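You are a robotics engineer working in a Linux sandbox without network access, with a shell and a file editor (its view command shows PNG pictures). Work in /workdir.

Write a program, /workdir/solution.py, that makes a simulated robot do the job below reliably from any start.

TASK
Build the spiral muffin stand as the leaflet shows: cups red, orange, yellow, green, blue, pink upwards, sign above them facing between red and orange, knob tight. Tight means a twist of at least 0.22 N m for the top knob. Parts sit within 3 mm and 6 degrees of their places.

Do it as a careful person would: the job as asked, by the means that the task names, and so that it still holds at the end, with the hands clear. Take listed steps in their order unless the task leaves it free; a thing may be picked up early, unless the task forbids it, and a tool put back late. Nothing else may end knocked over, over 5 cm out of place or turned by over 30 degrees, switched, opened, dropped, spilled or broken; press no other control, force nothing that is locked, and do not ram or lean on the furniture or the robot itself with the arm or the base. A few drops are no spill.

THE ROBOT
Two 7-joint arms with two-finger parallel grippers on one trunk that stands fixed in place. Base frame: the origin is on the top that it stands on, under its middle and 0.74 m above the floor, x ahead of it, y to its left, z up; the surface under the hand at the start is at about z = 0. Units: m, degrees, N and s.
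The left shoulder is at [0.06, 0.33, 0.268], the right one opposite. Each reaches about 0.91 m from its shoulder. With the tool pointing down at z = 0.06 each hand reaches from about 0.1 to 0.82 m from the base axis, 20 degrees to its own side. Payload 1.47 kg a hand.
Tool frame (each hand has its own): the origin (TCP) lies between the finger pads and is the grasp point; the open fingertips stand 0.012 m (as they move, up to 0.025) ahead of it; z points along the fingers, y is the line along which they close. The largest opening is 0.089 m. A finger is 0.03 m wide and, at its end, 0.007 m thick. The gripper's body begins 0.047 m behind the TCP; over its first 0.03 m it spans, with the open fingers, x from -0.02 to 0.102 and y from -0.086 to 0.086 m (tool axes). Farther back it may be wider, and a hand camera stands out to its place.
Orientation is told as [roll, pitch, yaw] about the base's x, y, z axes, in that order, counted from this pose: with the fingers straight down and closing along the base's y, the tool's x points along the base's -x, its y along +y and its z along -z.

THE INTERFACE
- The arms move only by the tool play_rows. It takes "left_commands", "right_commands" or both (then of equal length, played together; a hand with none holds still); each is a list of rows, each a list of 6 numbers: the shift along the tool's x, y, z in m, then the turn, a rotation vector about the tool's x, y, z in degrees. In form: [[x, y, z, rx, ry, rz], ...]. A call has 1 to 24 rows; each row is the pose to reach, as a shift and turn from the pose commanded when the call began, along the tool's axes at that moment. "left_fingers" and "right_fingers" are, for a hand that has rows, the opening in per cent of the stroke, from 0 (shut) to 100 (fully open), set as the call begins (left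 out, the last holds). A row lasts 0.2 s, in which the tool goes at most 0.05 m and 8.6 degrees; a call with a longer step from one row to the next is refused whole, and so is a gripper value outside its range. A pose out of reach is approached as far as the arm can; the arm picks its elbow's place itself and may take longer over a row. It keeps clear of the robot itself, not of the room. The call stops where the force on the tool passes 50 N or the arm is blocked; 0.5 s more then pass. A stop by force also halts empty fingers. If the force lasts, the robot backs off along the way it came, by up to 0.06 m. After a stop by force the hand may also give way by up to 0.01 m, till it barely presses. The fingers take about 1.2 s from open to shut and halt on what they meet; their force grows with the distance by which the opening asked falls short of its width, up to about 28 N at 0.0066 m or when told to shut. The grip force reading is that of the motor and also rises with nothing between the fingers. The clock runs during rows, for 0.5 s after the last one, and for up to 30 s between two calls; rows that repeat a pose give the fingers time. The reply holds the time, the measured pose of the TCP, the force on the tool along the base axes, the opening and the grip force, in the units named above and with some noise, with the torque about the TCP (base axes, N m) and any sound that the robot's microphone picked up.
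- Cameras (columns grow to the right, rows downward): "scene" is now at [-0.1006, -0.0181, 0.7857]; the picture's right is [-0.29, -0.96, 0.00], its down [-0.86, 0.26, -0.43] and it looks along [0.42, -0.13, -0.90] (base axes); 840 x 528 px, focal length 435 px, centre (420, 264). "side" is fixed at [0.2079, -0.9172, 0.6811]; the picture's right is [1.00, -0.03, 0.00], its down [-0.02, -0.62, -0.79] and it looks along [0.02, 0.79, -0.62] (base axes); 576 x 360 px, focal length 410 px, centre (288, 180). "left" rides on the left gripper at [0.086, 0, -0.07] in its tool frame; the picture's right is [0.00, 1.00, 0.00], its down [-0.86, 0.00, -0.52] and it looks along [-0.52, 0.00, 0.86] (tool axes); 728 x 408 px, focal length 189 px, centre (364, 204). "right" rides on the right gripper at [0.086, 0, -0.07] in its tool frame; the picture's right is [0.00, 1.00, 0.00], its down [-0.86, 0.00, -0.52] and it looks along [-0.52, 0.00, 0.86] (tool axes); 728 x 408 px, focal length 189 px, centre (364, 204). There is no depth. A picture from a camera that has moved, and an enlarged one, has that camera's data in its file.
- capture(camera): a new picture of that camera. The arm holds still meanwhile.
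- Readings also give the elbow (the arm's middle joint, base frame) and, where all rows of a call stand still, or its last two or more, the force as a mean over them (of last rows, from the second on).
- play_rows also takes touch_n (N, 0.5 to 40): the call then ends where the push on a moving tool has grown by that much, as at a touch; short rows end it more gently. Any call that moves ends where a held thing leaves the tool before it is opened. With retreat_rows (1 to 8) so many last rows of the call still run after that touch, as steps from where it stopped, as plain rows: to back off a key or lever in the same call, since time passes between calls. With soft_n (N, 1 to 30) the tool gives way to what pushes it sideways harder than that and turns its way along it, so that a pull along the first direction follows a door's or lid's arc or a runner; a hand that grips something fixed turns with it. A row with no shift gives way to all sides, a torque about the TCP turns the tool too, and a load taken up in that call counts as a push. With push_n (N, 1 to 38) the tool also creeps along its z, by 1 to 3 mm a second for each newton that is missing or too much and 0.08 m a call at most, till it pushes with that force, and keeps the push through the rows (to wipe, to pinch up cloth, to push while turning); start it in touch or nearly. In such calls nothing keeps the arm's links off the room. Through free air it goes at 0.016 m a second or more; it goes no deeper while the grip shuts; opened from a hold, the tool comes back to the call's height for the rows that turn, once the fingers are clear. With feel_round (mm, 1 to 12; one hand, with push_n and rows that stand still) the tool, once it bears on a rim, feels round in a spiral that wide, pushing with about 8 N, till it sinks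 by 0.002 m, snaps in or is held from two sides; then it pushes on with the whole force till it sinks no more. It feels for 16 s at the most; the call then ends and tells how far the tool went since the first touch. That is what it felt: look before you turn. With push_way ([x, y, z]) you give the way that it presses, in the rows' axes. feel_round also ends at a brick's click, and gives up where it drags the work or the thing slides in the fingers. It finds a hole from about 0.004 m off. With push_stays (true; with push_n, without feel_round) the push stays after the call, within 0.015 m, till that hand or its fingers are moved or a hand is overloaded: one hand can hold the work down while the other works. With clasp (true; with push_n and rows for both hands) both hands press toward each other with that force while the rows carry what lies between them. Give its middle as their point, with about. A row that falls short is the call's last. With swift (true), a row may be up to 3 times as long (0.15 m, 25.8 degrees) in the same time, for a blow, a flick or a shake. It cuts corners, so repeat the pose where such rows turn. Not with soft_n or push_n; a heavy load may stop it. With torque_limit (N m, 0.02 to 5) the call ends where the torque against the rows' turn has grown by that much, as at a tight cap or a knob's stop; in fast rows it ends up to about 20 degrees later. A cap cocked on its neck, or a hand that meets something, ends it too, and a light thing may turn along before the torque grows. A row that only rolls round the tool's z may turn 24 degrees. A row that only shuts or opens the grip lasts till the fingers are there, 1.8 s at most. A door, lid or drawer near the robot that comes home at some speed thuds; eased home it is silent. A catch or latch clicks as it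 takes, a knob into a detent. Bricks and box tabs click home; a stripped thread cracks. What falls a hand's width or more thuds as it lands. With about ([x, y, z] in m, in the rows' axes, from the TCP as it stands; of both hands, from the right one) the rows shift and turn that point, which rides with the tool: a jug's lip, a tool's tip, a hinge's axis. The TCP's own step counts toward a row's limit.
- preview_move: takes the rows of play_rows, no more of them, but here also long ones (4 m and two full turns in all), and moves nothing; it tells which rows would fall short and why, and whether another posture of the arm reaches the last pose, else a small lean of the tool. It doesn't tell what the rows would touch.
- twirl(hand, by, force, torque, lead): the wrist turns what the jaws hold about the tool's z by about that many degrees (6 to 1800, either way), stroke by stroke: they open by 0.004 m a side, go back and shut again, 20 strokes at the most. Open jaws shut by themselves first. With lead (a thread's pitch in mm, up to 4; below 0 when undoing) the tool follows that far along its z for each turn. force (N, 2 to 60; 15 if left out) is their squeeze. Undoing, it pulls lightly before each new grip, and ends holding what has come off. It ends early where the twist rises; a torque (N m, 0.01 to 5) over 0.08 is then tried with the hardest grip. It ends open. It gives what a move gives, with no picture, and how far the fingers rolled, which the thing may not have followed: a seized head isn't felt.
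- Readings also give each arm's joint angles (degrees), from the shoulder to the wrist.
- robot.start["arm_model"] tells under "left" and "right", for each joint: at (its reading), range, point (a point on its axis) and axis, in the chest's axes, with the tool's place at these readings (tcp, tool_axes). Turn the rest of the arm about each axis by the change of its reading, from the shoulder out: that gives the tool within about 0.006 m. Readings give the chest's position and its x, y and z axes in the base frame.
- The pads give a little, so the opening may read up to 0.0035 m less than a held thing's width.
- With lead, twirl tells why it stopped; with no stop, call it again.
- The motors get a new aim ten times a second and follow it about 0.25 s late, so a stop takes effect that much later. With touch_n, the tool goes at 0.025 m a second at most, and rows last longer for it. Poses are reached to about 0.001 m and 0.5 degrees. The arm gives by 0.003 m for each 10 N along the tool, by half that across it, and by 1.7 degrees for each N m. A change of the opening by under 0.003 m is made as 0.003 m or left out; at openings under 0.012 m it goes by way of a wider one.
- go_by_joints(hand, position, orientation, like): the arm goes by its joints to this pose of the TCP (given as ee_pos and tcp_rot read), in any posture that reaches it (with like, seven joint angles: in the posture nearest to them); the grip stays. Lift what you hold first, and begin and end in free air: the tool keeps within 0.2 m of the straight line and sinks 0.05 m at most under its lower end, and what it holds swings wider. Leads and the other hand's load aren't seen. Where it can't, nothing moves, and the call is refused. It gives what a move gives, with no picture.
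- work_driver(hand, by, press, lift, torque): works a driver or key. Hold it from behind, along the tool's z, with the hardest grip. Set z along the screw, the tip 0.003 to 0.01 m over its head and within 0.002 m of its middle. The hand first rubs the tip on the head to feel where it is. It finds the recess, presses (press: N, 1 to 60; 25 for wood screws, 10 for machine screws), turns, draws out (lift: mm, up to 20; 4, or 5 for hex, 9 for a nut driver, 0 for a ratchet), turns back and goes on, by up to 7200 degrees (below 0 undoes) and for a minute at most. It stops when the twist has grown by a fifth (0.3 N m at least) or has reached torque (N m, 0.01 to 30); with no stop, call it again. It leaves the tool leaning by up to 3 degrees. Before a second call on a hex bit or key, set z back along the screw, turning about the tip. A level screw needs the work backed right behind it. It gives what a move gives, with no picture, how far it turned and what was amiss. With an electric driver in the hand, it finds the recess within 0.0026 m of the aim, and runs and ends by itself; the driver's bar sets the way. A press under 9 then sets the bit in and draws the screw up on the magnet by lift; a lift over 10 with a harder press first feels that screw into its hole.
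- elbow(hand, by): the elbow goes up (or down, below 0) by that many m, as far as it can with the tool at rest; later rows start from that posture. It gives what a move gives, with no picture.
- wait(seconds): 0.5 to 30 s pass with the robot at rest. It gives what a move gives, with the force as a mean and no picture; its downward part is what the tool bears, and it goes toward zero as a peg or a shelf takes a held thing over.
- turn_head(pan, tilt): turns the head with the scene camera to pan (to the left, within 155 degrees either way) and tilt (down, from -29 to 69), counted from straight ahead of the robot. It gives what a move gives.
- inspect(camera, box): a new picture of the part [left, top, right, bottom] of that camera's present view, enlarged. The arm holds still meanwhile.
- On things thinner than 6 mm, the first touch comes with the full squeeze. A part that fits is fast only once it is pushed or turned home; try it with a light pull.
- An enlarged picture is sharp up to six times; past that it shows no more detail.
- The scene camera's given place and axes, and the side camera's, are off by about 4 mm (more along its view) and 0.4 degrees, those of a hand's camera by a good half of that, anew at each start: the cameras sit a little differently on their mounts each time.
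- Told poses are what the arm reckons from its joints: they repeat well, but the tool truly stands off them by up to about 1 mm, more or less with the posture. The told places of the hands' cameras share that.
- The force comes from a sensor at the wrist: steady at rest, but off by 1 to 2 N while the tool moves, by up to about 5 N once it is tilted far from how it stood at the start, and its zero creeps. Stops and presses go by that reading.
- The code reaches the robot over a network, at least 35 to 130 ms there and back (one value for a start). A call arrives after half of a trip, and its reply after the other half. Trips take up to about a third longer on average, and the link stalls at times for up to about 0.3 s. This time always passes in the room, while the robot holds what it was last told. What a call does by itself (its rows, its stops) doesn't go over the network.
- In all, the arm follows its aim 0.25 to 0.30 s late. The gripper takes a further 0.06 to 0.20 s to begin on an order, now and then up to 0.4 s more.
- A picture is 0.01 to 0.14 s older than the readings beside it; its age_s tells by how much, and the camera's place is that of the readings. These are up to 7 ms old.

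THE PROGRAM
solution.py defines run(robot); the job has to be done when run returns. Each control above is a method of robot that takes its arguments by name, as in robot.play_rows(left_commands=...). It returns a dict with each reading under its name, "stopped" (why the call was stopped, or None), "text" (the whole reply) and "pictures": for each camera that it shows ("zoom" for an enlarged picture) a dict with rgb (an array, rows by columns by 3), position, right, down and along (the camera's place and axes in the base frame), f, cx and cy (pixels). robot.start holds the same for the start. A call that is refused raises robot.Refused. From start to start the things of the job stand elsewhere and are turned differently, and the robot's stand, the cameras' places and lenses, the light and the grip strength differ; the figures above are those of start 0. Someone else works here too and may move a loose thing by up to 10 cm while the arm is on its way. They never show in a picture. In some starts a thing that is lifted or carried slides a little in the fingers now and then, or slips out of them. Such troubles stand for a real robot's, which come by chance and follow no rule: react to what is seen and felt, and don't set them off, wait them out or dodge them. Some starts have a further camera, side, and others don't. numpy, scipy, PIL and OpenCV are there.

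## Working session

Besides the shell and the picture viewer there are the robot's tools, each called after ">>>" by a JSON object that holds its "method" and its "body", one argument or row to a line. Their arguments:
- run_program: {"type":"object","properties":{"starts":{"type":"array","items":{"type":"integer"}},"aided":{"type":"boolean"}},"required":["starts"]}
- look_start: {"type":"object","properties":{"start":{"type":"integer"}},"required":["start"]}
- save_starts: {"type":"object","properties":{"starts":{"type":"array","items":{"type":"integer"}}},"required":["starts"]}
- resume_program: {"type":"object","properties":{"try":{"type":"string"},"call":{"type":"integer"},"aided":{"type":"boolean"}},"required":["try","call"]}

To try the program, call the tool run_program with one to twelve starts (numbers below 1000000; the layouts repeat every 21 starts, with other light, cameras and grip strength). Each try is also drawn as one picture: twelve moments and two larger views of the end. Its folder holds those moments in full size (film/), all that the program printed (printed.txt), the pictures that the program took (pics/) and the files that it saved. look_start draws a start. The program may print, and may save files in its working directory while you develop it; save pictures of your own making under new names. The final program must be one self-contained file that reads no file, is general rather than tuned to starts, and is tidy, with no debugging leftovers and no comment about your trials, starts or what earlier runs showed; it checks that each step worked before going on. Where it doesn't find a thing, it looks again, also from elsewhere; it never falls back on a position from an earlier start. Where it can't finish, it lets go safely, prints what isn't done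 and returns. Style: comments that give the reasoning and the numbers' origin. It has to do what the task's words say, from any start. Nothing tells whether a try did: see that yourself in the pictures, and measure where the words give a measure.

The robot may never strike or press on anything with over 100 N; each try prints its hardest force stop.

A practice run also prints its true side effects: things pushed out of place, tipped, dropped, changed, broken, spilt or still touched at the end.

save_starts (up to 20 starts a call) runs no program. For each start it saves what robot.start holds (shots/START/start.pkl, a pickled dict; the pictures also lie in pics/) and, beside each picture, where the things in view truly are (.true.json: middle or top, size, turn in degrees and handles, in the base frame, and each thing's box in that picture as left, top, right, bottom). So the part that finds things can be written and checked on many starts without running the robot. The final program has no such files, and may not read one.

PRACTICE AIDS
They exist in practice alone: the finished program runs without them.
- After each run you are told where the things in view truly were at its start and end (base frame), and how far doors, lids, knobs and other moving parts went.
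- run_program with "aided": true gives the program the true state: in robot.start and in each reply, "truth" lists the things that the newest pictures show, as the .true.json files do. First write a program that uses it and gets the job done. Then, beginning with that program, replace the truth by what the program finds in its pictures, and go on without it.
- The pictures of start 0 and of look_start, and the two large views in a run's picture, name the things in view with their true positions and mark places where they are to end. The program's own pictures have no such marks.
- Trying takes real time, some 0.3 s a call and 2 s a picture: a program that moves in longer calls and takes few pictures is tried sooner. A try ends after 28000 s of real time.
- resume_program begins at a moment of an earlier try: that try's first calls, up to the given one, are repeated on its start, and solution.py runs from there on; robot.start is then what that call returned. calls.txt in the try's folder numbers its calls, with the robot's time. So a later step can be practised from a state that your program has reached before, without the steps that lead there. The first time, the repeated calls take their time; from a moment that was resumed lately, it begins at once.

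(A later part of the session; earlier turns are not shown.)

>>> {"method": "run_program", "body": {
  "starts": [18,5,3,14,1,10,12,16],
  "aided": true
}}

```text
start 18: the program ran to its end; ended at 1378 s after 877 calls; force stops 0; side effects: none; picture: runs/021_start18/film.png
truly, at the start (base frame, m): stand foot middle [0.29, 0.0, 0.122], turned -90.0 degrees; thick collar middle [0.129, -0.071, 0.009], turned 46.0 degrees; stand arm middle [0.127, 0.217, 0.013], turned 48.0 degrees; red muffin cup middle [0.314, -0.347, 0.014], turned -93.0 degrees; stand arm middle [0.238, 0.173, 0.013], turned 71.0 degrees; orange muffin cup middle [0.413, 0.309, 0.014], turned 91.0 degrees; stand arm middle [0.344, 0.167, 0.013], turned 110.0 degrees; yellow muffin cup middle [0.485, -0.271, 0.014], turned -80.0 degrees; stand arm middle [0.101, 0.028, 0.013], turned 76.0 degrees; green muffin cup middle [0.196, 0.32, 0.014], turned -93.0 degrees; stand arm middle [0.471, -0.052, 0.013], turned -179.0 degrees; blue muffin cup middle [0.159, -0.232, 0.014], turned -96.0 degrees; stand arm middle [0.249, -0.167, 0.013], turned -77.0 degrees; pink muffin cup middle [0.327, 0.334, 0.014], turned -84.0 degrees; name sign middle [0.409, -0.177, 0.013], turned -86.0 degrees; thin collar middle [0.17, 0.032, 0.004], turned -159.0 degrees
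truly, at the end (base frame, m): stand foot middle [0.29, 0.0, 0.122], turned -90.0 degrees; thick collar middle [0.29, 0.0, 0.031], turned 30.0 degrees; stand arm middle [0.254, 0.021, 0.13], turned 150.0 degrees; red muffin cup middle [0.363, -0.043, 0.061], turned 162.0 degrees; stand arm middle [0.29, 0.041, 0.105], turned 90.0 degrees; orange muffin cup middle [0.364, 0.042, 0.087], turned -76.0 degrees; stand arm middle [0.326, 0.02, 0.079], turned 30.0 degrees; yellow muffin cup middle [0.29, 0.084, 0.113], turned -19.0 degrees; stand arm middle [0.29, -0.041, 0.182], turned -90.0 degrees; green muffin cup middle [0.216, 0.042, 0.138], turned 103.0 degrees; stand arm middle [0.326, -0.021, 0.053], turned -30.0 degrees; blue muffin cup middle [0.217, -0.043, 0.164], turned 68.0 degrees; stand arm middle [0.254, -0.021, 0.156], turned -150.0 degrees; pink muffin cup middle [0.29, -0.085, 0.19], turned -56.0 degrees; name sign middle [0.292, 0.0, 0.208], turned 90.0 degrees; thin collar middle [0.29, 0.0, 0.225], turned 149.0 degrees
The muffin stand is built.

start 5: the program ran to its end; ended at 655 s after 308 calls; force stops 0; side effects: none; picture: runs/021_start5/film.png
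truly, at the start (base frame, m): stand foot middle [0.261, -0.014, 0.122], turned -93.0 degrees; thick collar middle [0.052, 0.131, 0.009], turned -134.0 degrees; stand arm middle [0.039, 0.233, 0.013], turned -179.0 degrees; red muffin cup middle [0.195, -0.189, 0.014], turned -123.0 degrees; stand arm middle [0.146, 0.157, 0.013], turned 75.0 degrees; orange muffin cup middle [0.421, 0.346, 0.014], turned 179.0 degrees; stand arm middle [0.338, 0.181, 0.013], turned 108.0 degrees; yellow muffin cup middle [0.496, -0.167, 0.014], turned 156.0 degrees; stand arm middle [0.536, -0.047, 0.013], turned 73.0 degrees; green muffin cup middle [0.233, 0.313, 0.014], turned -89.0 degrees; stand arm middle [0.121, -0.187, 0.013], turned 88.0 degrees; blue muffin cup middle [0.183, -0.296, 0.014], turned -96.0 degrees; stand arm middle [0.425, 0.048, 0.013], turned -34.0 degrees; pink muffin cup middle [0.33, 0.288, 0.014], turned -101.0 degrees; name sign middle [0.365, -0.165, 0.013], turned -101.0 degrees; thin collar middle [0.44, 0.224, 0.004], turned -101.0 degrees
truly, at the end (base frame, m): stand foot middle [0.261, -0.014, 0.122], turned -93.0 degrees; thick collar middle [0.052, 0.131, 0.009], turned -134.0 degrees; stand arm middle [0.039, 0.233, 0.013], turned -179.0 degrees; red muffin cup middle [0.195, -0.189, 0.014], turned -123.0 degrees; stand arm middle [0.146, 0.157, 0.013], turned 75.0 degrees; orange muffin cup middle [0.421, 0.346, 0.014], turned 179.0 degrees; stand arm middle [0.338, 0.181, 0.013], turned 108.0 degrees; yellow muffin cup middle [0.496, -0.167, 0.014], turned 156.0 degrees; stand arm middle [0.536, -0.047, 0.013], turned 73.0 degrees; green muffin cup middle [0.233, 0.313, 0.014], turned -89.0 degrees; stand arm middle [0.121, -0.187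, 0.013], turned 88.0 degrees; blue muffin cup middle [0.183, -0.296, 0.014], turned -96.0 degrees; stand arm middle [0.425, 0.048, 0.013], turned -34.0 degrees; pink muffin cup middle [0.33, 0.288, 0.014], turned -101.0 degrees; name sign middle [0.365, -0.165, 0.013], turned -101.0 degrees; thin collar middle [0.44, 0.224, 0.004], turned -101.0 degrees
Gave up: the thick collar is not where it was seen. Not done: thick collar, arm, arm, arm, arm, arm, arm, red cup, orange cup, yellow cup, green cup, blue cup, pink cup, sign, thin collar, knob.

start 3: the program ran to its end; ended at 449 s after 239 calls; force stops 0; side effects: none; picture: runs/021_start3/film.png
truly, at the start (base frame, m): stand foot middle [0.325, 0.221, 0.122], turned 5.0 degrees; thick collar middle [0.463, -0.052, 0.009], turned 99.0 degrees; stand arm middle [0.15, 0.287, 0.013], turned 89.0 degrees; red muffin cup middle [0.304, -0.202, 0.014], turned -104.0 degrees; stand arm middle [0.154, 0.051, 0.013], turned 3.0 degrees; orange muffin cup middle [0.402, 0.361, 0.014], turned -75.0 degrees; stand arm middle [0.46, 0.119, 0.013], turned -75.0 degrees; yellow muffin cup middle [0.419, -0.217, 0.014], turned -96.0 degrees; stand arm middle [0.283, -0.08, 0.013], turned -33.0 degrees; green muffin cup middle [0.153, 0.429, 0.014], turned -89.0 degrees; stand arm middle [0.192, -0.269, 0.013], turned -166.0 degrees; blue muffin cup middle [0.13, -0.094, 0.014], turned -121.0 degrees; stand arm middle [0.292, 0.056, 0.013], turned -43.0 degrees; pink muffin cup middle [0.241, 0.376, 0.014], turned -59.0 degrees; name sign middle [0.376, -0.076, 0.013], turned 100.0 degrees; thin collar middle [0.144, 0.194, 0.004], turned -45.0 degrees
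truly, at the end (base frame, m): stand foot middle [0.264, 0.23, 0.122], turned 6.0 degrees; thick collar middle [0.463, -0.052, 0.009], turned 99.0 degrees; stand arm middle [0.15, 0.287, 0.013], turned 89.0 degrees; red muffin cup middle [0.304, -0.202, 0.014], turned -104.0 degrees; stand arm middle [0.154, 0.051, 0.013], turned 3.0 degrees; orange muffin cup middle [0.402, 0.361, 0.014], turned -75.0 degrees; stand arm middle [0.46, 0.119, 0.013], turned -75.0 degrees; yellow muffin cup middle [0.419, -0.217, 0.014], turned -96.0 degrees; stand arm middle [0.283, -0.08, 0.013], turned -33.0 degrees; green muffin cup middle [0.153, 0.429, 0.014], turned -89.0 degrees; stand arm middle [0.192, -0.269, 0.013], turned -166.0 degrees; blue muffin cup middle [0.13, -0.094, 0.014], turned -121.0 degrees; stand arm middle [0.292, 0.056, 0.013], turned -43.0 degrees; pink muffin cup middle [0.241, 0.376, 0.014], turned -59.0 degrees; name sign middle [0.376, -0.076, 0.013], turned 100.0 degrees; thin collar middle [0.56, -0.077, 0.004], turned -60.0 degrees
Gave up: the thick collar is not where it was seen. Not done: thick collar, arm, arm, arm, arm, arm, arm, red cup, orange cup, yellow cup, green cup, blue cup, pink cup, sign, thin collar, knob.

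start 14: the program ran to its end; ended at 1512 s after 975 calls; force stops 0; side effects: none; picture: runs/021_start14/film.png
truly, at the start (base frame, m): stand foot middle [0.289, -0.201, 0.122], turned -90.0 degrees; thick collar middle [0.431, 0.153, 0.009], turned 94.0 degrees; stand arm middle [0.116, -0.036, 0.013], turned 14.0 degrees; red muffin cup middle [0.321, -0.505, 0.014], turned -81.0 degrees; stand arm middle [0.168, -0.173, 0.013], turned 90.0 degrees; orange muffin cup middle [0.411, 0.068, 0.014], turned -117.0 degrees; stand arm middle [0.279, -0.033, 0.013], turned 68.0 degrees; yellow muffin cup middle [0.401, -0.509, 0.014], turned -92.0 degrees; stand arm middle [0.202, -0.398, 0.013], turned 150.0 degrees; green muffin cup middle [0.213, 0.134, 0.014], turned 71.0 degrees; stand arm middle [0.495, -0.482, 0.013], turned -52.0 degrees; blue muffin cup middle [0.083, -0.447, 0.014], turned -60.0 degrees; stand arm middle [0.323, -0.37, 0.013], turned -94.0 degrees; pink muffin cup middle [0.317, 0.134, 0.014], turned -109.0 degrees; name sign middle [0.467, -0.289, 0.013], turned -94.0 degrees; thin collar middle [0.467, -0.031, 0.004], turned -77.0 degrees
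truly, at the end (base frame, m): stand foot middle [0.289, -0.201, 0.122], turned -90.0 degrees; thick collar middle [0.289, -0.201, 0.031], turned -90.0 degrees; stand arm middle [0.289, -0.242, 0.182], turned -91.0 degrees; red muffin cup middle [0.363, -0.244, 0.061], turned -127.0 degrees; stand arm middle [0.253, -0.222, 0.156], turned -151.0 degrees; orange muffin cup middle [0.363, -0.159, 0.087], turned -132.0 degrees; stand arm middle [0.325, -0.18, 0.079], turned 30.0 degrees; yellow muffin cup middle [0.289, -0.117, 0.113], turned -3.0 degrees; stand arm middle [0.289, -0.16, 0.104], turned 90.0 degrees; green muffin cup middle [0.216, -0.158, 0.138], turned 145.0 degrees; stand arm middle [0.325, -0.222, 0.053], turned -30.0 degrees; blue muffin cup middle [0.215, -0.243, 0.164], turned 15.0 degrees; stand arm middle [0.253, -0.18, 0.13], turned 150.0 degrees; pink muffin cup middle [0.288, -0.286, 0.19], turned -110.0 degrees; name sign middle [0.291, -0.201, 0.207], turned 89.0 degrees; thin collar middle [0.29, -0.201, 0.224], turned -31.0 degrees
The muffin stand is built.

start 1: the program ran to its end; ended at 930 s after 654 calls; force stops 0; side effects: none; picture: runs/021_start1/film.png
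truly, at the start (base frame, m): stand foot middle [0.207, 0.255, 0.122], turned -89.0 degrees; thick collar middle [0.41, 0.411, 0.009], turned -94.0 degrees; stand arm middle [0.086, 0.437, 0.013], turned -168.0 degrees; red muffin cup middle [0.258, -0.02, 0.014], turned -79.0 degrees; stand arm middle [0.032, 0.184, 0.013], turned -134.0 degrees; orange muffin cup middle [0.383, 0.537, 0.014], turned -88.0 degrees; stand arm middle [0.333, 0.339, 0.013], turned 81.0 degrees; yellow muffin cup middle [0.356, -0.044, 0.014], turned -83.0 degrees; stand arm middle [0.318, -0.125, 0.013], turned -166.0 degrees; green muffin cup middle [0.109, 0.544, 0.014], turned -96.0 degrees; stand arm middle [0.447, 0.034, 0.013], turned -60.0 degrees; blue muffin cup middle [0.086, 0.065, 0.014], turned -102.0 degrees; stand arm middle [0.205, 0.073, 0.013], turned -163.0 degrees; pink muffin cup middle [0.284, 0.486, 0.014], turned -109.0 degrees; name sign middle [0.376, 0.171, 0.013], turned -132.0 degrees; thin collar middle [0.395, 0.296, 0.004], turned 159.0 degrees
truly, at the end (base frame, m): stand foot middle [0.207, 0.255, 0.122], turned -89.0 degrees; thick collar middle [0.207, 0.255, 0.031], turned 31.0 degrees; stand arm middle [0.171, 0.276, 0.156], turned 151.0 degrees; red muffin cup middle [0.209, 0.17, 0.061], turned -108.0 degrees; stand arm middle [0.171, 0.234, 0.182], turned -149.0 degrees; orange muffin cup middle [0.282, 0.215, 0.086], turned 94.0 degrees; stand arm middle [0.243, 0.277, 0.104], turned 31.0 degrees; yellow muffin cup middle [0.281, 0.299, 0.111], turned -36.0 degrees; stand arm middle [0.207, 0.297, 0.13], turned 91.0 degrees; green muffin cup middle [0.207, 0.341, 0.137], turned -170.0 degrees; stand arm middle [0.208, 0.214, 0.053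], turned -89.0 degrees; blue muffin cup middle [0.086, 0.065, 0.014], turned -102.0 degrees; stand arm middle [0.244, 0.235, 0.078], turned -29.0 degrees; pink muffin cup middle [0.284, 0.486, 0.014], turned -109.0 degrees; name sign middle [0.376, 0.171, 0.013], turned -132.0 degrees; thin collar middle [0.395, 0.296, 0.004], turned 159.0 degrees
Gave up: no hand can take the blue cup to its place. Not done: blue cup, pink cup, sign, thin collar, knob.

start 10: the program ran to its end; ended at 152 s after 134 calls; force stops 0; side effects: none; picture: runs/021_start10/film.png
truly, at the start (base frame, m): stand foot middle [0.259, 0.234, 0.122], turned -88.0 degrees; thick collar middle [0.298, 0.375, 0.009], turned -120.0 degrees; stand arm middle [0.15, 0.447, 0.013], turned -107.0 degrees; red muffin cup middle [0.308, -0.094, 0.014], turned -108.0 degrees; stand arm middle [0.429, 0.156, 0.013], turned 93.0 degrees; orange muffin cup middle [0.396, 0.436, 0.014], turned 105.0 degrees; stand arm middle [0.183, 0.565, 0.013], turned 166.0 degrees; yellow muffin cup middle [0.414, -0.12, 0.014], turned -71.0 degrees; stand arm middle [0.126, 0.058, 0.013], turned 18.0 degrees; green muffin cup middle [0.225, 0.492, 0.014], turned -90.0 degrees; stand arm middle [0.259, 0.031, 0.013], turned -110.0 degrees; blue muffin cup middle [0.173, -0.122, 0.014], turned -98.0 degrees; stand arm middle [0.609, 0.116, 0.013], turned -58.0 degrees; pink muffin cup middle [0.305, 0.506, 0.014], turned -88.0 degrees; name sign middle [0.445, -0.005, 0.013], turned -89.0 degrees; thin collar middle [0.379, 0.303, 0.004], turned -153.0 degrees
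truly, at the end (base frame, m): stand foot middle [0.193, 0.231, 0.122], turned -89.0 degrees; thick collar middle [0.298, 0.375, 0.009], turned -120.0 degrees; stand arm middle [0.15, 0.447, 0.013], turned -107.0 degrees; red muffin cup middle [0.308, -0.094, 0.014], turned -108.0 degrees; stand arm middle [0.429, 0.156, 0.013], turned 93.0 degrees; orange muffin cup middle [0.396, 0.436, 0.014], turned 105.0 degrees; stand arm middle [0.183, 0.565, 0.013], turned 166.0 degrees; yellow muffin cup middle [0.414, -0.12, 0.014], turned -71.0 degrees; stand arm middle [0.126, 0.058, 0.013], turned 18.0 degrees; green muffin cup middle [0.225, 0.492, 0.014], turned -90.0 degrees; stand arm middle [0.259, 0.031, 0.013], turned -110.0 degrees; blue muffin cup middle [0.173, -0.122, 0.014], turned -98.0 degrees; stand arm middle [0.609, 0.116, 0.013], turned -58.0 degrees; pink muffin cup middle [0.305, 0.506, 0.014], turned -88.0 degrees; name sign middle [0.445, -0.005, 0.013], turned -89.0 degrees; thin collar middle [0.379, 0.303, 0.004], turned -153.0 degrees
Gave up: the right arm found no free way. Not done: thick collar, arm, arm, arm, arm, arm, arm, red cup, orange cup, yellow cup, green cup, blue cup, pink cup, sign, thin collar, knob.

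start 12: the program ran to its end; ended at 101 s after 106 calls; force stops 0; side effects: none; picture: runs/021_start12/film.png
truly, at the start (base frame, m): stand foot middle [0.146, 0.014, 0.122], turned 90.0 degrees; thick collar middle [0.286, 0.105, 0.009], turned 99.0 degrees; stand arm middle [0.21, 0.189, 0.013], turned 110.0 degrees; red muffin cup middle [0.315, -0.341, 0.014], turned -25.0 degrees; stand arm middle [0.063, 0.213, 0.013], turned -151.0 degrees; orange muffin cup middle [0.403, 0.345, 0.014], turned 56.0 degrees; stand arm middle [0.434, 0.189, 0.013], turned 97.0 degrees; yellow muffin cup middle [0.528, -0.224, 0.014], turned -91.0 degrees; stand arm middle [0.185, -0.397, 0.013], turned 139.0 degrees; green muffin cup middle [0.314, 0.189, 0.014], turned -91.0 degrees; stand arm middle [0.272, -0.17, 0.013], turned -118.0 degrees; blue muffin cup middle [0.169, -0.197, 0.014], turned -66.0 degrees; stand arm middle [0.29, -0.006, 0.013], turned 60.0 degrees; pink muffin cup middle [0.276, 0.311, 0.014], turned -65.0 degrees; name sign middle [0.467, -0.087, 0.013], turned -86.0 degrees; thin collar middle [0.461, -0.174, 0.004], turned 162.0 degrees
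truly, at the end (base frame, m): stand foot middle [0.146, 0.014, 0.122], turned 90.0 degrees; thick collar middle [0.286, 0.105, 0.009], turned 99.0 degrees; stand arm middle [0.21, 0.189, 0.013], turned 110.0 degrees; red muffin cup middle [0.315, -0.341, 0.014], turned -25.0 degrees; stand arm middle [0.063, 0.213, 0.013], turned -151.0 degrees; orange muffin cup middle [0.403, 0.345, 0.014], turned 56.0 degrees; stand arm middle [0.434, 0.189, 0.013], turned 97.0 degrees; yellow muffin cup middle [0.528, -0.224, 0.014], turned -91.0 degrees; stand arm middle [0.185, -0.397, 0.013], turned 139.0 degrees; green muffin cup middle [0.314, 0.189, 0.014], turned -91.0 degrees; stand arm middle [0.272, -0.17, 0.013], turned -118.0 degrees; blue muffin cup middle [0.169, -0.197, 0.014], turned -66.0 degrees; stand arm middle [0.29, -0.006, 0.013], turned 60.0 degrees; pink muffin cup middle [0.276, 0.311, 0.014], turned -65.0 degrees; name sign middle [0.467, -0.087, 0.013], turned -86.0 degrees; thin collar middle [0.461, -0.174, 0.004], turned 162.0 degrees
Gave up: the views of the post do not agree. Not done: thick collar, arm, arm, arm, arm, arm, arm, red cup, orange cup, yellow cup, green cup, blue cup, pink cup, sign, thin collar, knob.

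start 16: the program ran to its end; ended at 326 s after 182 calls; force stops 0; side effects: none; picture: runs/021_start16/film.png
truly, at the start (base frame, m): stand foot middle [0.24, -0.221, 0.122], turned 87.0 degrees; thick collar middle [0.21, 0.032, 0.009], turned 96.0 degrees; stand arm middle [0.162, -0.063, 0.013], turned -132.0 degrees; red muffin cup middle [0.312, -0.505, 0.014], turned -77.0 degrees; stand arm middle [0.287, -0.051, 0.013], turned 63.0 degrees; orange muffin cup middle [0.472, 0.059, 0.014], turned 6.0 degrees; stand arm middle [0.383, -0.079, 0.013], turned 85.0 degrees; yellow muffin cup middle [0.472, -0.355, 0.014], turned -53.0 degrees; stand arm middle [0.494, -0.259, 0.013], turned -24.0 degrees; green muffin cup middle [0.12, 0.075, 0.014], turned 107.0 degrees; stand arm middle [0.111, -0.465, 0.013], turned -176.0 degrees; blue muffin cup middle [0.227, -0.521, 0.014], turned -102.0 degrees; stand arm middle [0.254, -0.384, 0.013], turned -156.0 degrees; pink muffin cup middle [0.282, 0.159, 0.014], turned 69.0 degrees; name sign middle [0.364, -0.395, 0.013], turned -71.0 degrees; thin collar middle [0.455, -0.105, 0.004], turned -23.0 degrees
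truly, at the end (base frame, m): stand foot middle [0.169, -0.206, 0.122], turned 88.0 degrees; thick collar middle [0.21, 0.032, 0.009], turned 96.0 degrees; stand arm middle [0.162, -0.063, 0.013], turned -132.0 degrees; red muffin cup middle [0.312, -0.505, 0.014], turned -77.0 degrees; stand arm middle [0.287, -0.051, 0.013], turned 63.0 degrees; orange muffin cup middle [0.472, 0.059, 0.014], turned 6.0 degrees; stand arm middle [0.383, -0.079, 0.013], turned 85.0 degrees; yellow muffin cup middle [0.472, -0.355, 0.014], turned -53.0 degrees; stand arm middle [0.494, -0.259, 0.013], turned -24.0 degrees; green muffin cup middle [0.12, 0.075, 0.014], turned 107.0 degrees; stand arm middle [0.111, -0.465, 0.013], turned -176.0 degrees; blue muffin cup middle [0.227, -0.521, 0.014], turned -102.0 degrees; stand arm middle [0.254, -0.384, 0.013], turned -156.0 degrees; pink muffin cup middle [0.282, 0.159, 0.014], turned 69.0 degrees; name sign middle [0.364, -0.395, 0.013], turned -71.0 degrees; thin collar middle [0.455, -0.105, 0.004], turned -23.0 degrees
Gave up: the thick collar is not where it was seen. Not done: thick collar, arm, arm, arm, arm, arm, arm, red cup, orange cup, yellow cup, green cup, blue cup, pink cup, sign, thin collar, knob.
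```

```bash
cd /workdir; for s in 5 3 16; do echo == $s; grep -v "route\|watch" runs/021_start$s/log.txt | cut -c1-220 | head -42; done
```

```text
== 5
   8.0 #7    swing off right [-8 -5 -3 72 8 123 -96] [-3 -5 -7 72 8 123 -96]
  27.7 #30 calibrate left <260.0 -14.0 0.0 y26.9 l0.0> [911.41 795.15 936.40 mm 0.91 0.85 0.86] [0.40 2.50 2.45 mm -0.13 0.11 0.20]
  57.3 #59 calibrate right <262.2 -13.7 0.0 y27.0 l0.0> [889.78 859.06 912.52 mm 0.88 0.94 0.89] [1.75 1.55 2.38 mm -0.09 -0.07 0.18]
  60.2 #63 stock 2 views; missing [] errors [1.1 1.1 0.1 0.2 1.3 1.4 1.2 2.6 0.7]
  60.2 #63 spiral [[0.5, 0.5, 0.5, 0.5, 0.5, 0.4, 0.4], [0.5, 0.5, 0.5, 0.5, 0.5, 0.4, 0.4], [0.6, 0.5, 0.5, 0.5, 0.5, 0.4, 0.4], [0.6, 0.5, 0.5, 0.5, 0.5, 0.4, 0.4], [0.5, 0.5, 0.5, 0.5, 0.5, 0.4, 0.4], [0.5, 0.5, 0.5, 
  60.2 #63 PLAN thick collar right 1.62 <52.5 130.0 0.0 y40.1 l0.0> grasp [0.5332 -0.3078 -0.788]
  89.5 #69 locate thick collar <53.5 130.7 0.0 y-134.0 l0.0> 0.9765 0.9023 moved [-1.18 0.11 0.00 mm 0.00 0.00 5.98] TRUE(-1.5 0.3 0.0 y-0.0)
  91.8 #71 locate thick collar <54.0 130.3 0.0 y-134.0 l0.0> 0.9856 0 moved [-0.04 0.62 0.00 mm 0.00 0.00 -0.01] TRUE(-2.0 0.7 0.0 y-0.0)
  91.8 #71 TROUBLE the thick collar is not where it was seen
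 103.1 #80    swing off right [-25 3 -22 91 6 111 34] [-15 3 -32 91 6 111 33]
 130.9 #96    swing off right [-60 -67 -19 124 -4 116 -70] [-64 -66 -18 124 -2 116 -74]
 192.6 #119 stock 7 views; missing [] errors [1.1 1.5 0.6 1.8 1.1 0.4 1.7 1.8 2]
 192.6 #119 spiral [[0.5, 0.5, 0.5, 0.5, 0.5, 0.4, 0.4], [0.5, 0.5, 0.5, 0.5, 0.5, 0.4, 0.4], [0.5, 0.5, 0.5, 0.5, 0.5, 0.4, 0.4], [0.5, 0.5, 0.5, 0.5, 0.5, 0.4, 0.4], [0.6, 0.5, 0.5, 0.5, 0.5, 0.4, 0.4], [0.6, 0.5, 0.5,
 192.6 #119 PLAN thick collar right 1.613 <51.1 130.4 0.0 y40.0 l0.0> grasp [0.5332 -0.3078 -0.788]
 226.7 #126 locate thick collar <53.6 130.5 0.0 y-134.0 l0.0> 0.9718 0.8994 moved [-2.04 1.53 0.00 mm 0.00 0.00 6.00] TRUE(-1.6 0.5 0.0 y-0.0)
 229.2 #128 locate thick collar <54.1 130.6 0.0 y-135.1 l0.0> 0.9808 0 moved [-0.42 0.27 0.00 mm 0.00 0.00 -1.19] TRUE(-2.1 0.4 0.0 y1.1)
 229.2 #128 TROUBLE the thick collar is not where it was seen
 330.7 #176 stock 7 views; missing [] errors [1.3 1.3 0.7 1.3 1 0.2 1.2 0.4 2]
 330.7 #176 spiral [[0.5, 0.5, 0.5, 0.5, 0.5, 0.4, 0.4], [0.5, 0.5, 0.5, 0.5, 0.5, 0.4, 0.4], [0.5, 0.5, 0.5, 0.5, 0.5, 0.4, 0.4], [0.5, 0.5, 0.5, 0.5, 0.5, 0.4, 0.4], [0.6, 0.5, 0.5, 0.5, 0.5, 0.4, 0.4], [0.6, 0.5, 0.5,
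 330.7 #176 PLAN thick collar right 1.614 <50.9 130.3 0.0 y40.1 l0.0> grasp [0.5332 -0.3078 -0.788]
 364.4 #184 locate thick collar <53.7 130.6 0.0 y-133.9 l0.0> 0.9718 0.9043 moved [-2.35 1.54 0.00 mm 0.00 0.00 5.96] TRUE(-1.7 0.4 0.0 y-0.1)
 366.9 #186 locate thick collar <53.9 130.7 0.0 y-133.9 l0.0> 0.9807 0 moved [-0.23 0.10 0.00 mm 0.00 0.00 0.04] TRUE(-1.9 0.3 0.0 y-0.1)
 366.9 #186 TROUBLE the thick collar is not where it was seen
 380.6 #197    swing off right [-83 -47 27 28 -1 126 15] [-80 -48 31 31 -5 124 16]
 467.9 #235 stock 7 views; missing [] errors [1.4 1 0.5 1.3 1.4 1.2 0.4 0.5 2]
 467.9 #235 spiral [[0.5, 0.5, 0.5, 0.5, 0.5, 0.4, 0.4], [0.5, 0.5, 0.5, 0.5, 0.5, 0.4, 0.4], [0.5, 0.5, 0.5, 0.5, 0.5, 0.4, 0.4], [0.5, 0.5, 0.5, 0.5, 0.5, 0.4, 0.4], [0.6, 0.5, 0.5, 0.5, 0.5, 0.4, 0.4], [0.6, 0.5, 0.5,
 467.9 #235 PLAN thick collar right 1.612 <50.7 130.5 0.0 y40.1 l0.0> grasp [0.5332 -0.3078 -0.788]
 500.6 #242 locate thick collar <53.5 130.9 0.0 y-133.9 l0.0> 0.9766 0.9093 moved [-2.38 1.55 0.00 mm 0.00 0.00 6.00] TRUE(-1.5 0.1 0.0 y-0.1)
 503.1 #244 locate thick collar <53.3 130.4 0.0 y-133.9 l0.0> 0.9855 0 moved [0.50 0.18 0.00 mm 0.00 0.00 -0.01] TRUE(-1.3 0.6 0.0 y-0.1)
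 503.1 #244 TROUBLE the thick collar is not where it was seen
 510.2 #250    swing off right [10 3 -9 95 19 97 35] [18 2 -17 95 20 97 35]
 602.3 #290 stock 7 views; missing [] errors [1.1 0.5 1.4 1.5 1.1 1.6 0.8 0.4 3.3]
 602.3 #290 spiral [[0.5, 0.5, 0.5, 0.5, 0.5, 0.4, 0.4], [0.5, 0.5, 0.5, 0.5, 0.5, 0.4, 0.4], [0.5, 0.5, 0.5, 0.5, 0.5, 0.4, 0.4], [0.5, 0.5, 0.5, 0.5, 0.5, 0.4, 0.4], [0.6, 0.5, 0.5, 0.5, 0.5, 0.4, 0.4], [0.6, 0.5, 0.5,
 602.3 #290 PLAN thick collar right 1.613 <50.9 130.7 0.0 y40.1 l0.0> grasp [0.5332 -0.3078 -0.788]
 638.3 #294    swing off right [83 23 -9 115 41 67 40] [79 22 -4 116 39 66 41]
 638.3 #297 locate thick collar <53.7 130.6 0.0 y-133.9 l0.0> 0.9671 0.9035 moved [-2.08 1.83 0.00 mm 0.00 0.00 6.00] TRUE(-1.7 0.4 0.0 y-0.1)
 640.8 #299 locate thick collar <53.8 130.6 0.0 y-134.0 l0.0> 0.9808 0 moved [-0.05 0.15 0.00 mm 0.00 0.00 -0.04] TRUE(-1.8 0.4 0.0 y-0.0)
 640.8 #299 TROUBLE the thick collar is not where it was seen
 647.6 #304    swing off right [13 3 -4 88 19 107 29] [20 3 -12 88 20 107 29]
 654.9 #308 END real 1249 s
== 3
  26.5 #27 calibrate left <324.6 220.5 0.0 y5.4 l0.0> [979.73 839.19 949.33 mm 0.95 0.90 0.73] [-0.39 1.41 1.30 mm 0.32 0.16 -0.24]
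  36.9 #34    swing off right [-12 4 0 57 1 119 -17] [-27 4 17 57 -1 120 -16]
  52.4 #49 TROUBLE the stand has been moved
  57.8 #52    swing off right [-11 3 1 57 -1 119 16] [-3 3 -8 58 0 119 16]
  78.9 #73 calibrate left <263.9 230.1 0.0 y6.6 l0.0> [931.82 960.97 929.52 mm 0.92 0.91 0.95] [-0.28 1.26 1.06 mm 0.33 0.14 -0.31]
 116.8 #103 calibrate right <263.7 228.8 0.0 y6.4 l0.0> [936.00 746.37 934.49 mm 0.92 0.92 0.90] [0.60 -2.03 1.82 mm 0.25 0.01 -0.07]
 120.5 #107 stock 2 views; missing [] errors [1.7 1.4 2.6 2 2.2 2.1 1.4 1.9 2.9]
 120.5 #107 spiral [[0.5, 0.7, 1.7, 1.5, 0.6, 0.4, 0.4], [0.9, 2.0, 1.6, 0.7, 0.5, 0.4, 0.4], [100.0, 1.8, 0.7, 0.5, 0.5, 0.5, 0.6], [2.0, 0.8, 0.5, 0.5, 0.6, 0.7, 0.4], [0.8, 0.5, 0.5, 0.7, 1.1, 0.7, 0.4], [0.5, 0.5, 0.
 120.5 #107 PLAN thin collar right 3.778 <144.0 192.3 0.0 y20.2 l0.0> grasp [0 0.1736 -0.9848]
 158.4 #114 locate thin collar <143.9 191.8 0.0 y16.4 l0.0> 0.6859 0.8882 moved [-0.28 -0.45 0.00 mm 0.00 0.00 -3.74] TRUE(0.1 2.2 0.0 y-1.4)
 161.0 #116 locate thin collar <143.6 191.9 0.0 y15.8 l0.0> 0.6198 0.8974 moved [-0.24 0.21 0.00 mm 0.00 0.00 -0.62] TRUE(0.4 2.1 0.0 y-0.8)
 165.3 #118 gripped 0.03 27.8 [0 -0.2 0.6] off [-0.02 0.46 -0.24 mm 0.03 0.10 0.20]
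 179.2 #128   run -9.344e-05 [-0.1 0.3 0.5] [0 0 0] touch
 182.0 #130 PLAN thick collar right 1.282 <462.4 -53.3 0.0 y40.0 l0.0> grasp [-0 -0.6157 -0.788]
 191.0 #136 locate thick collar <462.2 -53.0 0.0 y-81.2 l0.0> 0.9813 0.8972 moved [-0.35 -0.19 0.00 mm 0.00 0.00 -1.22] TRUE(0.8 1.0 0.0 y0.2)
 193.9 #138 locate thick collar <462.3 -52.8 0.0 y-79.6 l0.0> 0.9805 0 moved [-0.14 0.10 0.00 mm 0.00 0.00 1.58] TRUE(0.7 0.8 0.0 y-1.4)
 193.9 #138 TROUBLE the thick collar is not where it was seen
 285.4 #178 stock 7 views; missing [] errors [1.1 0.7 2.2 0.6 1.6 2 2.7 1.1 1.3]
 285.4 #178 spiral [[0.8, 0.5, 0.5, 0.7, 1.1, 0.7, 0.4], [0.5, 0.5, 0.7, 1.6, 1.0, 0.4, 0.6], [0.5, 0.7, 1.7, 1.5, 0.6, 0.4, 0.4], [0.9, 2.0, 1.6, 0.7, 0.5, 0.4, 0.4], [100.0, 1.8, 0.7, 0.5, 0.5, 0.5, 0.6], [2.0, 0.8, 0.
 285.4 #178 PLAN thick collar right 1.285 <462.6 -53.0 0.0 y40.1 l0.0> grasp [-0 -0.6157 -0.788]
 316.3 #184 locate thick collar <462.5 -52.8 0.0 y-81.1 l0.0> 0.9812 0.8952 moved [-0.23 -0.09 0.00 mm 0.00 0.00 -1.18] TRUE(0.5 0.8 0.0 y0.1)
 319.2 #186 locate thick collar <462.5 -52.8 0.0 y-79.5 l0.0> 0.9707 0 moved [0.01 -0.04 0.00 mm 0.00 0.00 1.57] TRUE(0.5 0.8 0.0 y-1.5)
 319.2 #186 TROUBLE the thick collar is not where it was seen
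 410.6 #226 stock 7 views; missing [] errors [0.9 0.9 2.1 0.5 1.7 2 2.6 1.2 2.9]
 410.6 #226 spiral [[0.8, 0.5, 0.5, 0.7, 1.1, 0.7, 0.4], [0.5, 0.5, 0.7, 1.6, 1.0, 0.4, 0.6], [0.5, 0.7, 1.7, 1.5, 0.6, 0.4, 0.4], [0.9, 2.0, 1.6, 0.7, 0.5, 0.4, 0.4], [100.0, 1.8, 0.7, 0.5, 0.5, 0.5, 0.6], [2.0, 0.8, 0.
 410.6 #226 PLAN thick collar right 1.283 <462.9 -52.9 0.0 y40.1 l0.0> grasp [-0 -0.6157 -0.788]
 438.1 #231 locate thick collar <462.9 -52.5 0.0 y-139.7 l0.0> 0.9626 0.8372 moved [-0.25 -0.23 0.00 mm 0.00 0.00 0.25] TRUE(0.1 0.5 0.0 y-1.3)
 440.8 #233 locate thick collar <462.9 -52.7 0.0 y-140.2 l0.0> 0.9659 0 moved [0.12 0.08 0.00 mm 0.00 0.00 -0.51] TRUE(0.1 0.7 0.0 y-0.8)
 440.8 #233 TROUBLE the thick collar is not where it was seen
 445.8 #237    swing off right [-34 7 15 88 16 95 30] [-28 7 8 89 17 96 30]
 448.7 #239 END real 975 s
== 16
  17.9 #14 TROUBLE the stand has been moved
  41.8 #36 calibrate left <168.2 -205.2 0.0 y28.1 l0.0> [0.9145 0.9753 0.8733 0.8361 0.9363] [-0.23 1.28 -2.74 mm -0.18 0.11 -0.33]
  67.9 #63 calibrate right <168.5 -207.1 0.0 y28.1 l0.0> [957.39 846.46 816.84 mm 0.93 0.89 0.90] [1.59 -1.20 -3.58 mm -0.02 0.21 -0.15]
  70.8 #67 stock 2 views; missing [] errors [0.7 0.5 0.5 0.1 1.5 1.5 1.5 1.7 1.7]
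  70.8 #67 spiral [[0.6, 0.7, 1.0, 100.0, 2.1, 0.4, 0.7], [0.7, 1.1, 100.0, 2.5, 0.7, 0.4, 0.5], [1.6, 100.0, 2.6, 0.8, 0.5, 0.5, 0.5], [100.0, 2.8, 0.9, 0.5, 0.5, 0.7, 0.7], [100.0, 1.0, 0.5, 0.6, 0.8, 1.7, 0.5], [1.0, 
  70.8 #67 PLAN thick collar right 1.618 <209.7 31.4 0.0 y40.1 l0.0> grasp [-0.4353 -0.4353 -0.788]
 105.4 #75 locate thick collar <210.4 30.6 0.0 y-22.8 l0.0> 0.9674 0.8602 moved [0.98 -0.53 0.00 mm 0.00 0.00 -2.92] TRUE(-0.4 1.4 0.0 y-1.2)
 108.9 #77 locate thick collar <210.7 30.8 0.0 y-23.2 l0.0> 0.7282 0 moved [0.17 0.32 0.00 mm 0.00 0.00 -0.48] TRUE(-0.7 1.2 -0.0 y-0.8)
 108.9 #77 TROUBLE the thick collar is not where it was seen
 119.9 #84    swing off right [5 -47 -8 36 4 134 -1] [-23 -27 -88 28 87 155 -26]
 140.2 #101 stock 2 views; missing [] errors [0.6 0.6 0.4 0.1 1.4 1.8 1.4 1.7 1.8]
 140.2 #101 spiral [[1.0, 0.5, 0.6, 0.9, 2.9, 1.3, 0.5], [0.6, 0.7, 1.0, 100.0, 2.1, 0.4, 0.7], [0.7, 1.1, 100.0, 2.5, 0.7, 0.4, 0.5], [1.6, 100.0, 2.6, 0.8, 0.5, 0.5, 0.5], [100.0, 2.8, 0.9, 0.5, 0.5, 0.7, 0.7], [100.0,
 140.2 #101 PLAN thick collar right 1.609 <209.7 31.4 0.0 y40.1 l0.0> grasp [-0.4353 -0.4353 -0.788]
 177.6 #109 locate thick collar <209.9 30.7 0.0 y-22.9 l0.0> 0.9767 0.7425 moved [0.46 -0.62 0.00 mm 0.00 0.00 -3.08] TRUE(0.1 1.3 0.0 y-1.1)
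 180.1 #111 locate thick collar <210.3 30.7 0.0 y-23.4 l0.0> 0.8883 0 moved [0.35 0.17 0.00 mm 0.00 0.00 -0.43] TRUE(-0.3 1.3 0.0 y-0.6)
 180.1 #111 TROUBLE the thick collar is not where it was seen
 207.0 #133 stock 2 views; missing [] errors [0.7 0.4 0.6 0.3 1.4 1.7 1.1 1.7 1.9]
 207.0 #133 spiral [[1.0, 0.5, 0.6, 0.9, 2.9, 1.3, 0.5], [0.6, 0.7, 1.0, 100.0, 2.1, 0.4, 0.7], [0.7, 1.1, 100.0, 2.5, 0.7, 0.4, 0.5], [1.6, 100.0, 2.6, 0.8, 0.5, 0.5, 0.5], [100.0, 2.8, 0.9, 0.5, 0.5, 0.7, 0.7], [100.0,
 207.0 #133 PLAN thick collar right 1.614 <209.7 31.4 0.0 y40.1 l0.0> grasp [-0.4353 -0.4353 -0.788]
 245.6 #141 locate thick collar <210.1 30.7 0.0 y-22.9 l0.0> 0.9767 0.8647 moved [0.65 -0.50 0.00 mm 0.00 0.00 -3.02] TRUE(-0.1 1.3 -0.0 y-1.1)
 248.3 #143 locate thick collar <210.8 31.1 0.0 y-23.3 l0.0> 0.6845 0 moved [0.47 0.62 0.00 mm 0.00 0.00 -0.38] TRUE(-0.8 0.9 -0.0 y-0.7)
 248.3 #143 TROUBLE the thick collar is not where it was seen
 275.9 #165 stock 2 views; missing [] errors [0.5 0.7 0.3 0 1.7 1.3 1.3 1.8 2]
 275.9 #165 spiral [[1.0, 0.5, 0.6, 0.9, 2.9, 1.3, 0.5], [0.6, 0.7, 1.0, 100.0, 2.1, 0.4, 0.7], [0.7, 1.1, 100.0, 2.5, 0.7, 0.4, 0.5], [1.6, 100.0, 2.6, 0.8, 0.5, 0.5, 0.5], [100.0, 2.8, 0.9, 0.5, 0.5, 0.7, 0.7], [100.0,
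 275.9 #165 PLAN thick collar right 1.619 <209.8 31.6 0.0 y40.1 l0.0> grasp [-0.4353 -0.4353 -0.788]
 312.6 #173 locate thick collar <210.2 30.9 0.0 y-24.6 l0.0> 0.9718 0.7384 moved [0.60 -0.48 0.00 mm 0.00 0.00 -4.77] TRUE(-0.2 1.1 0.0 y0.6)
 316.1 #175 locate thick collar <210.1 30.6 0.0 y-24.0 l0.0> 0.9171 0 moved [0.10 -0.32 0.00 mm 0.00 0.00 0.61] TRUE(-0.1 1.4 0.0 y0.0)
 316.1 #175 TROUBLE the thick collar is not where it was seen
 326.0 #182 END real 567 s
```

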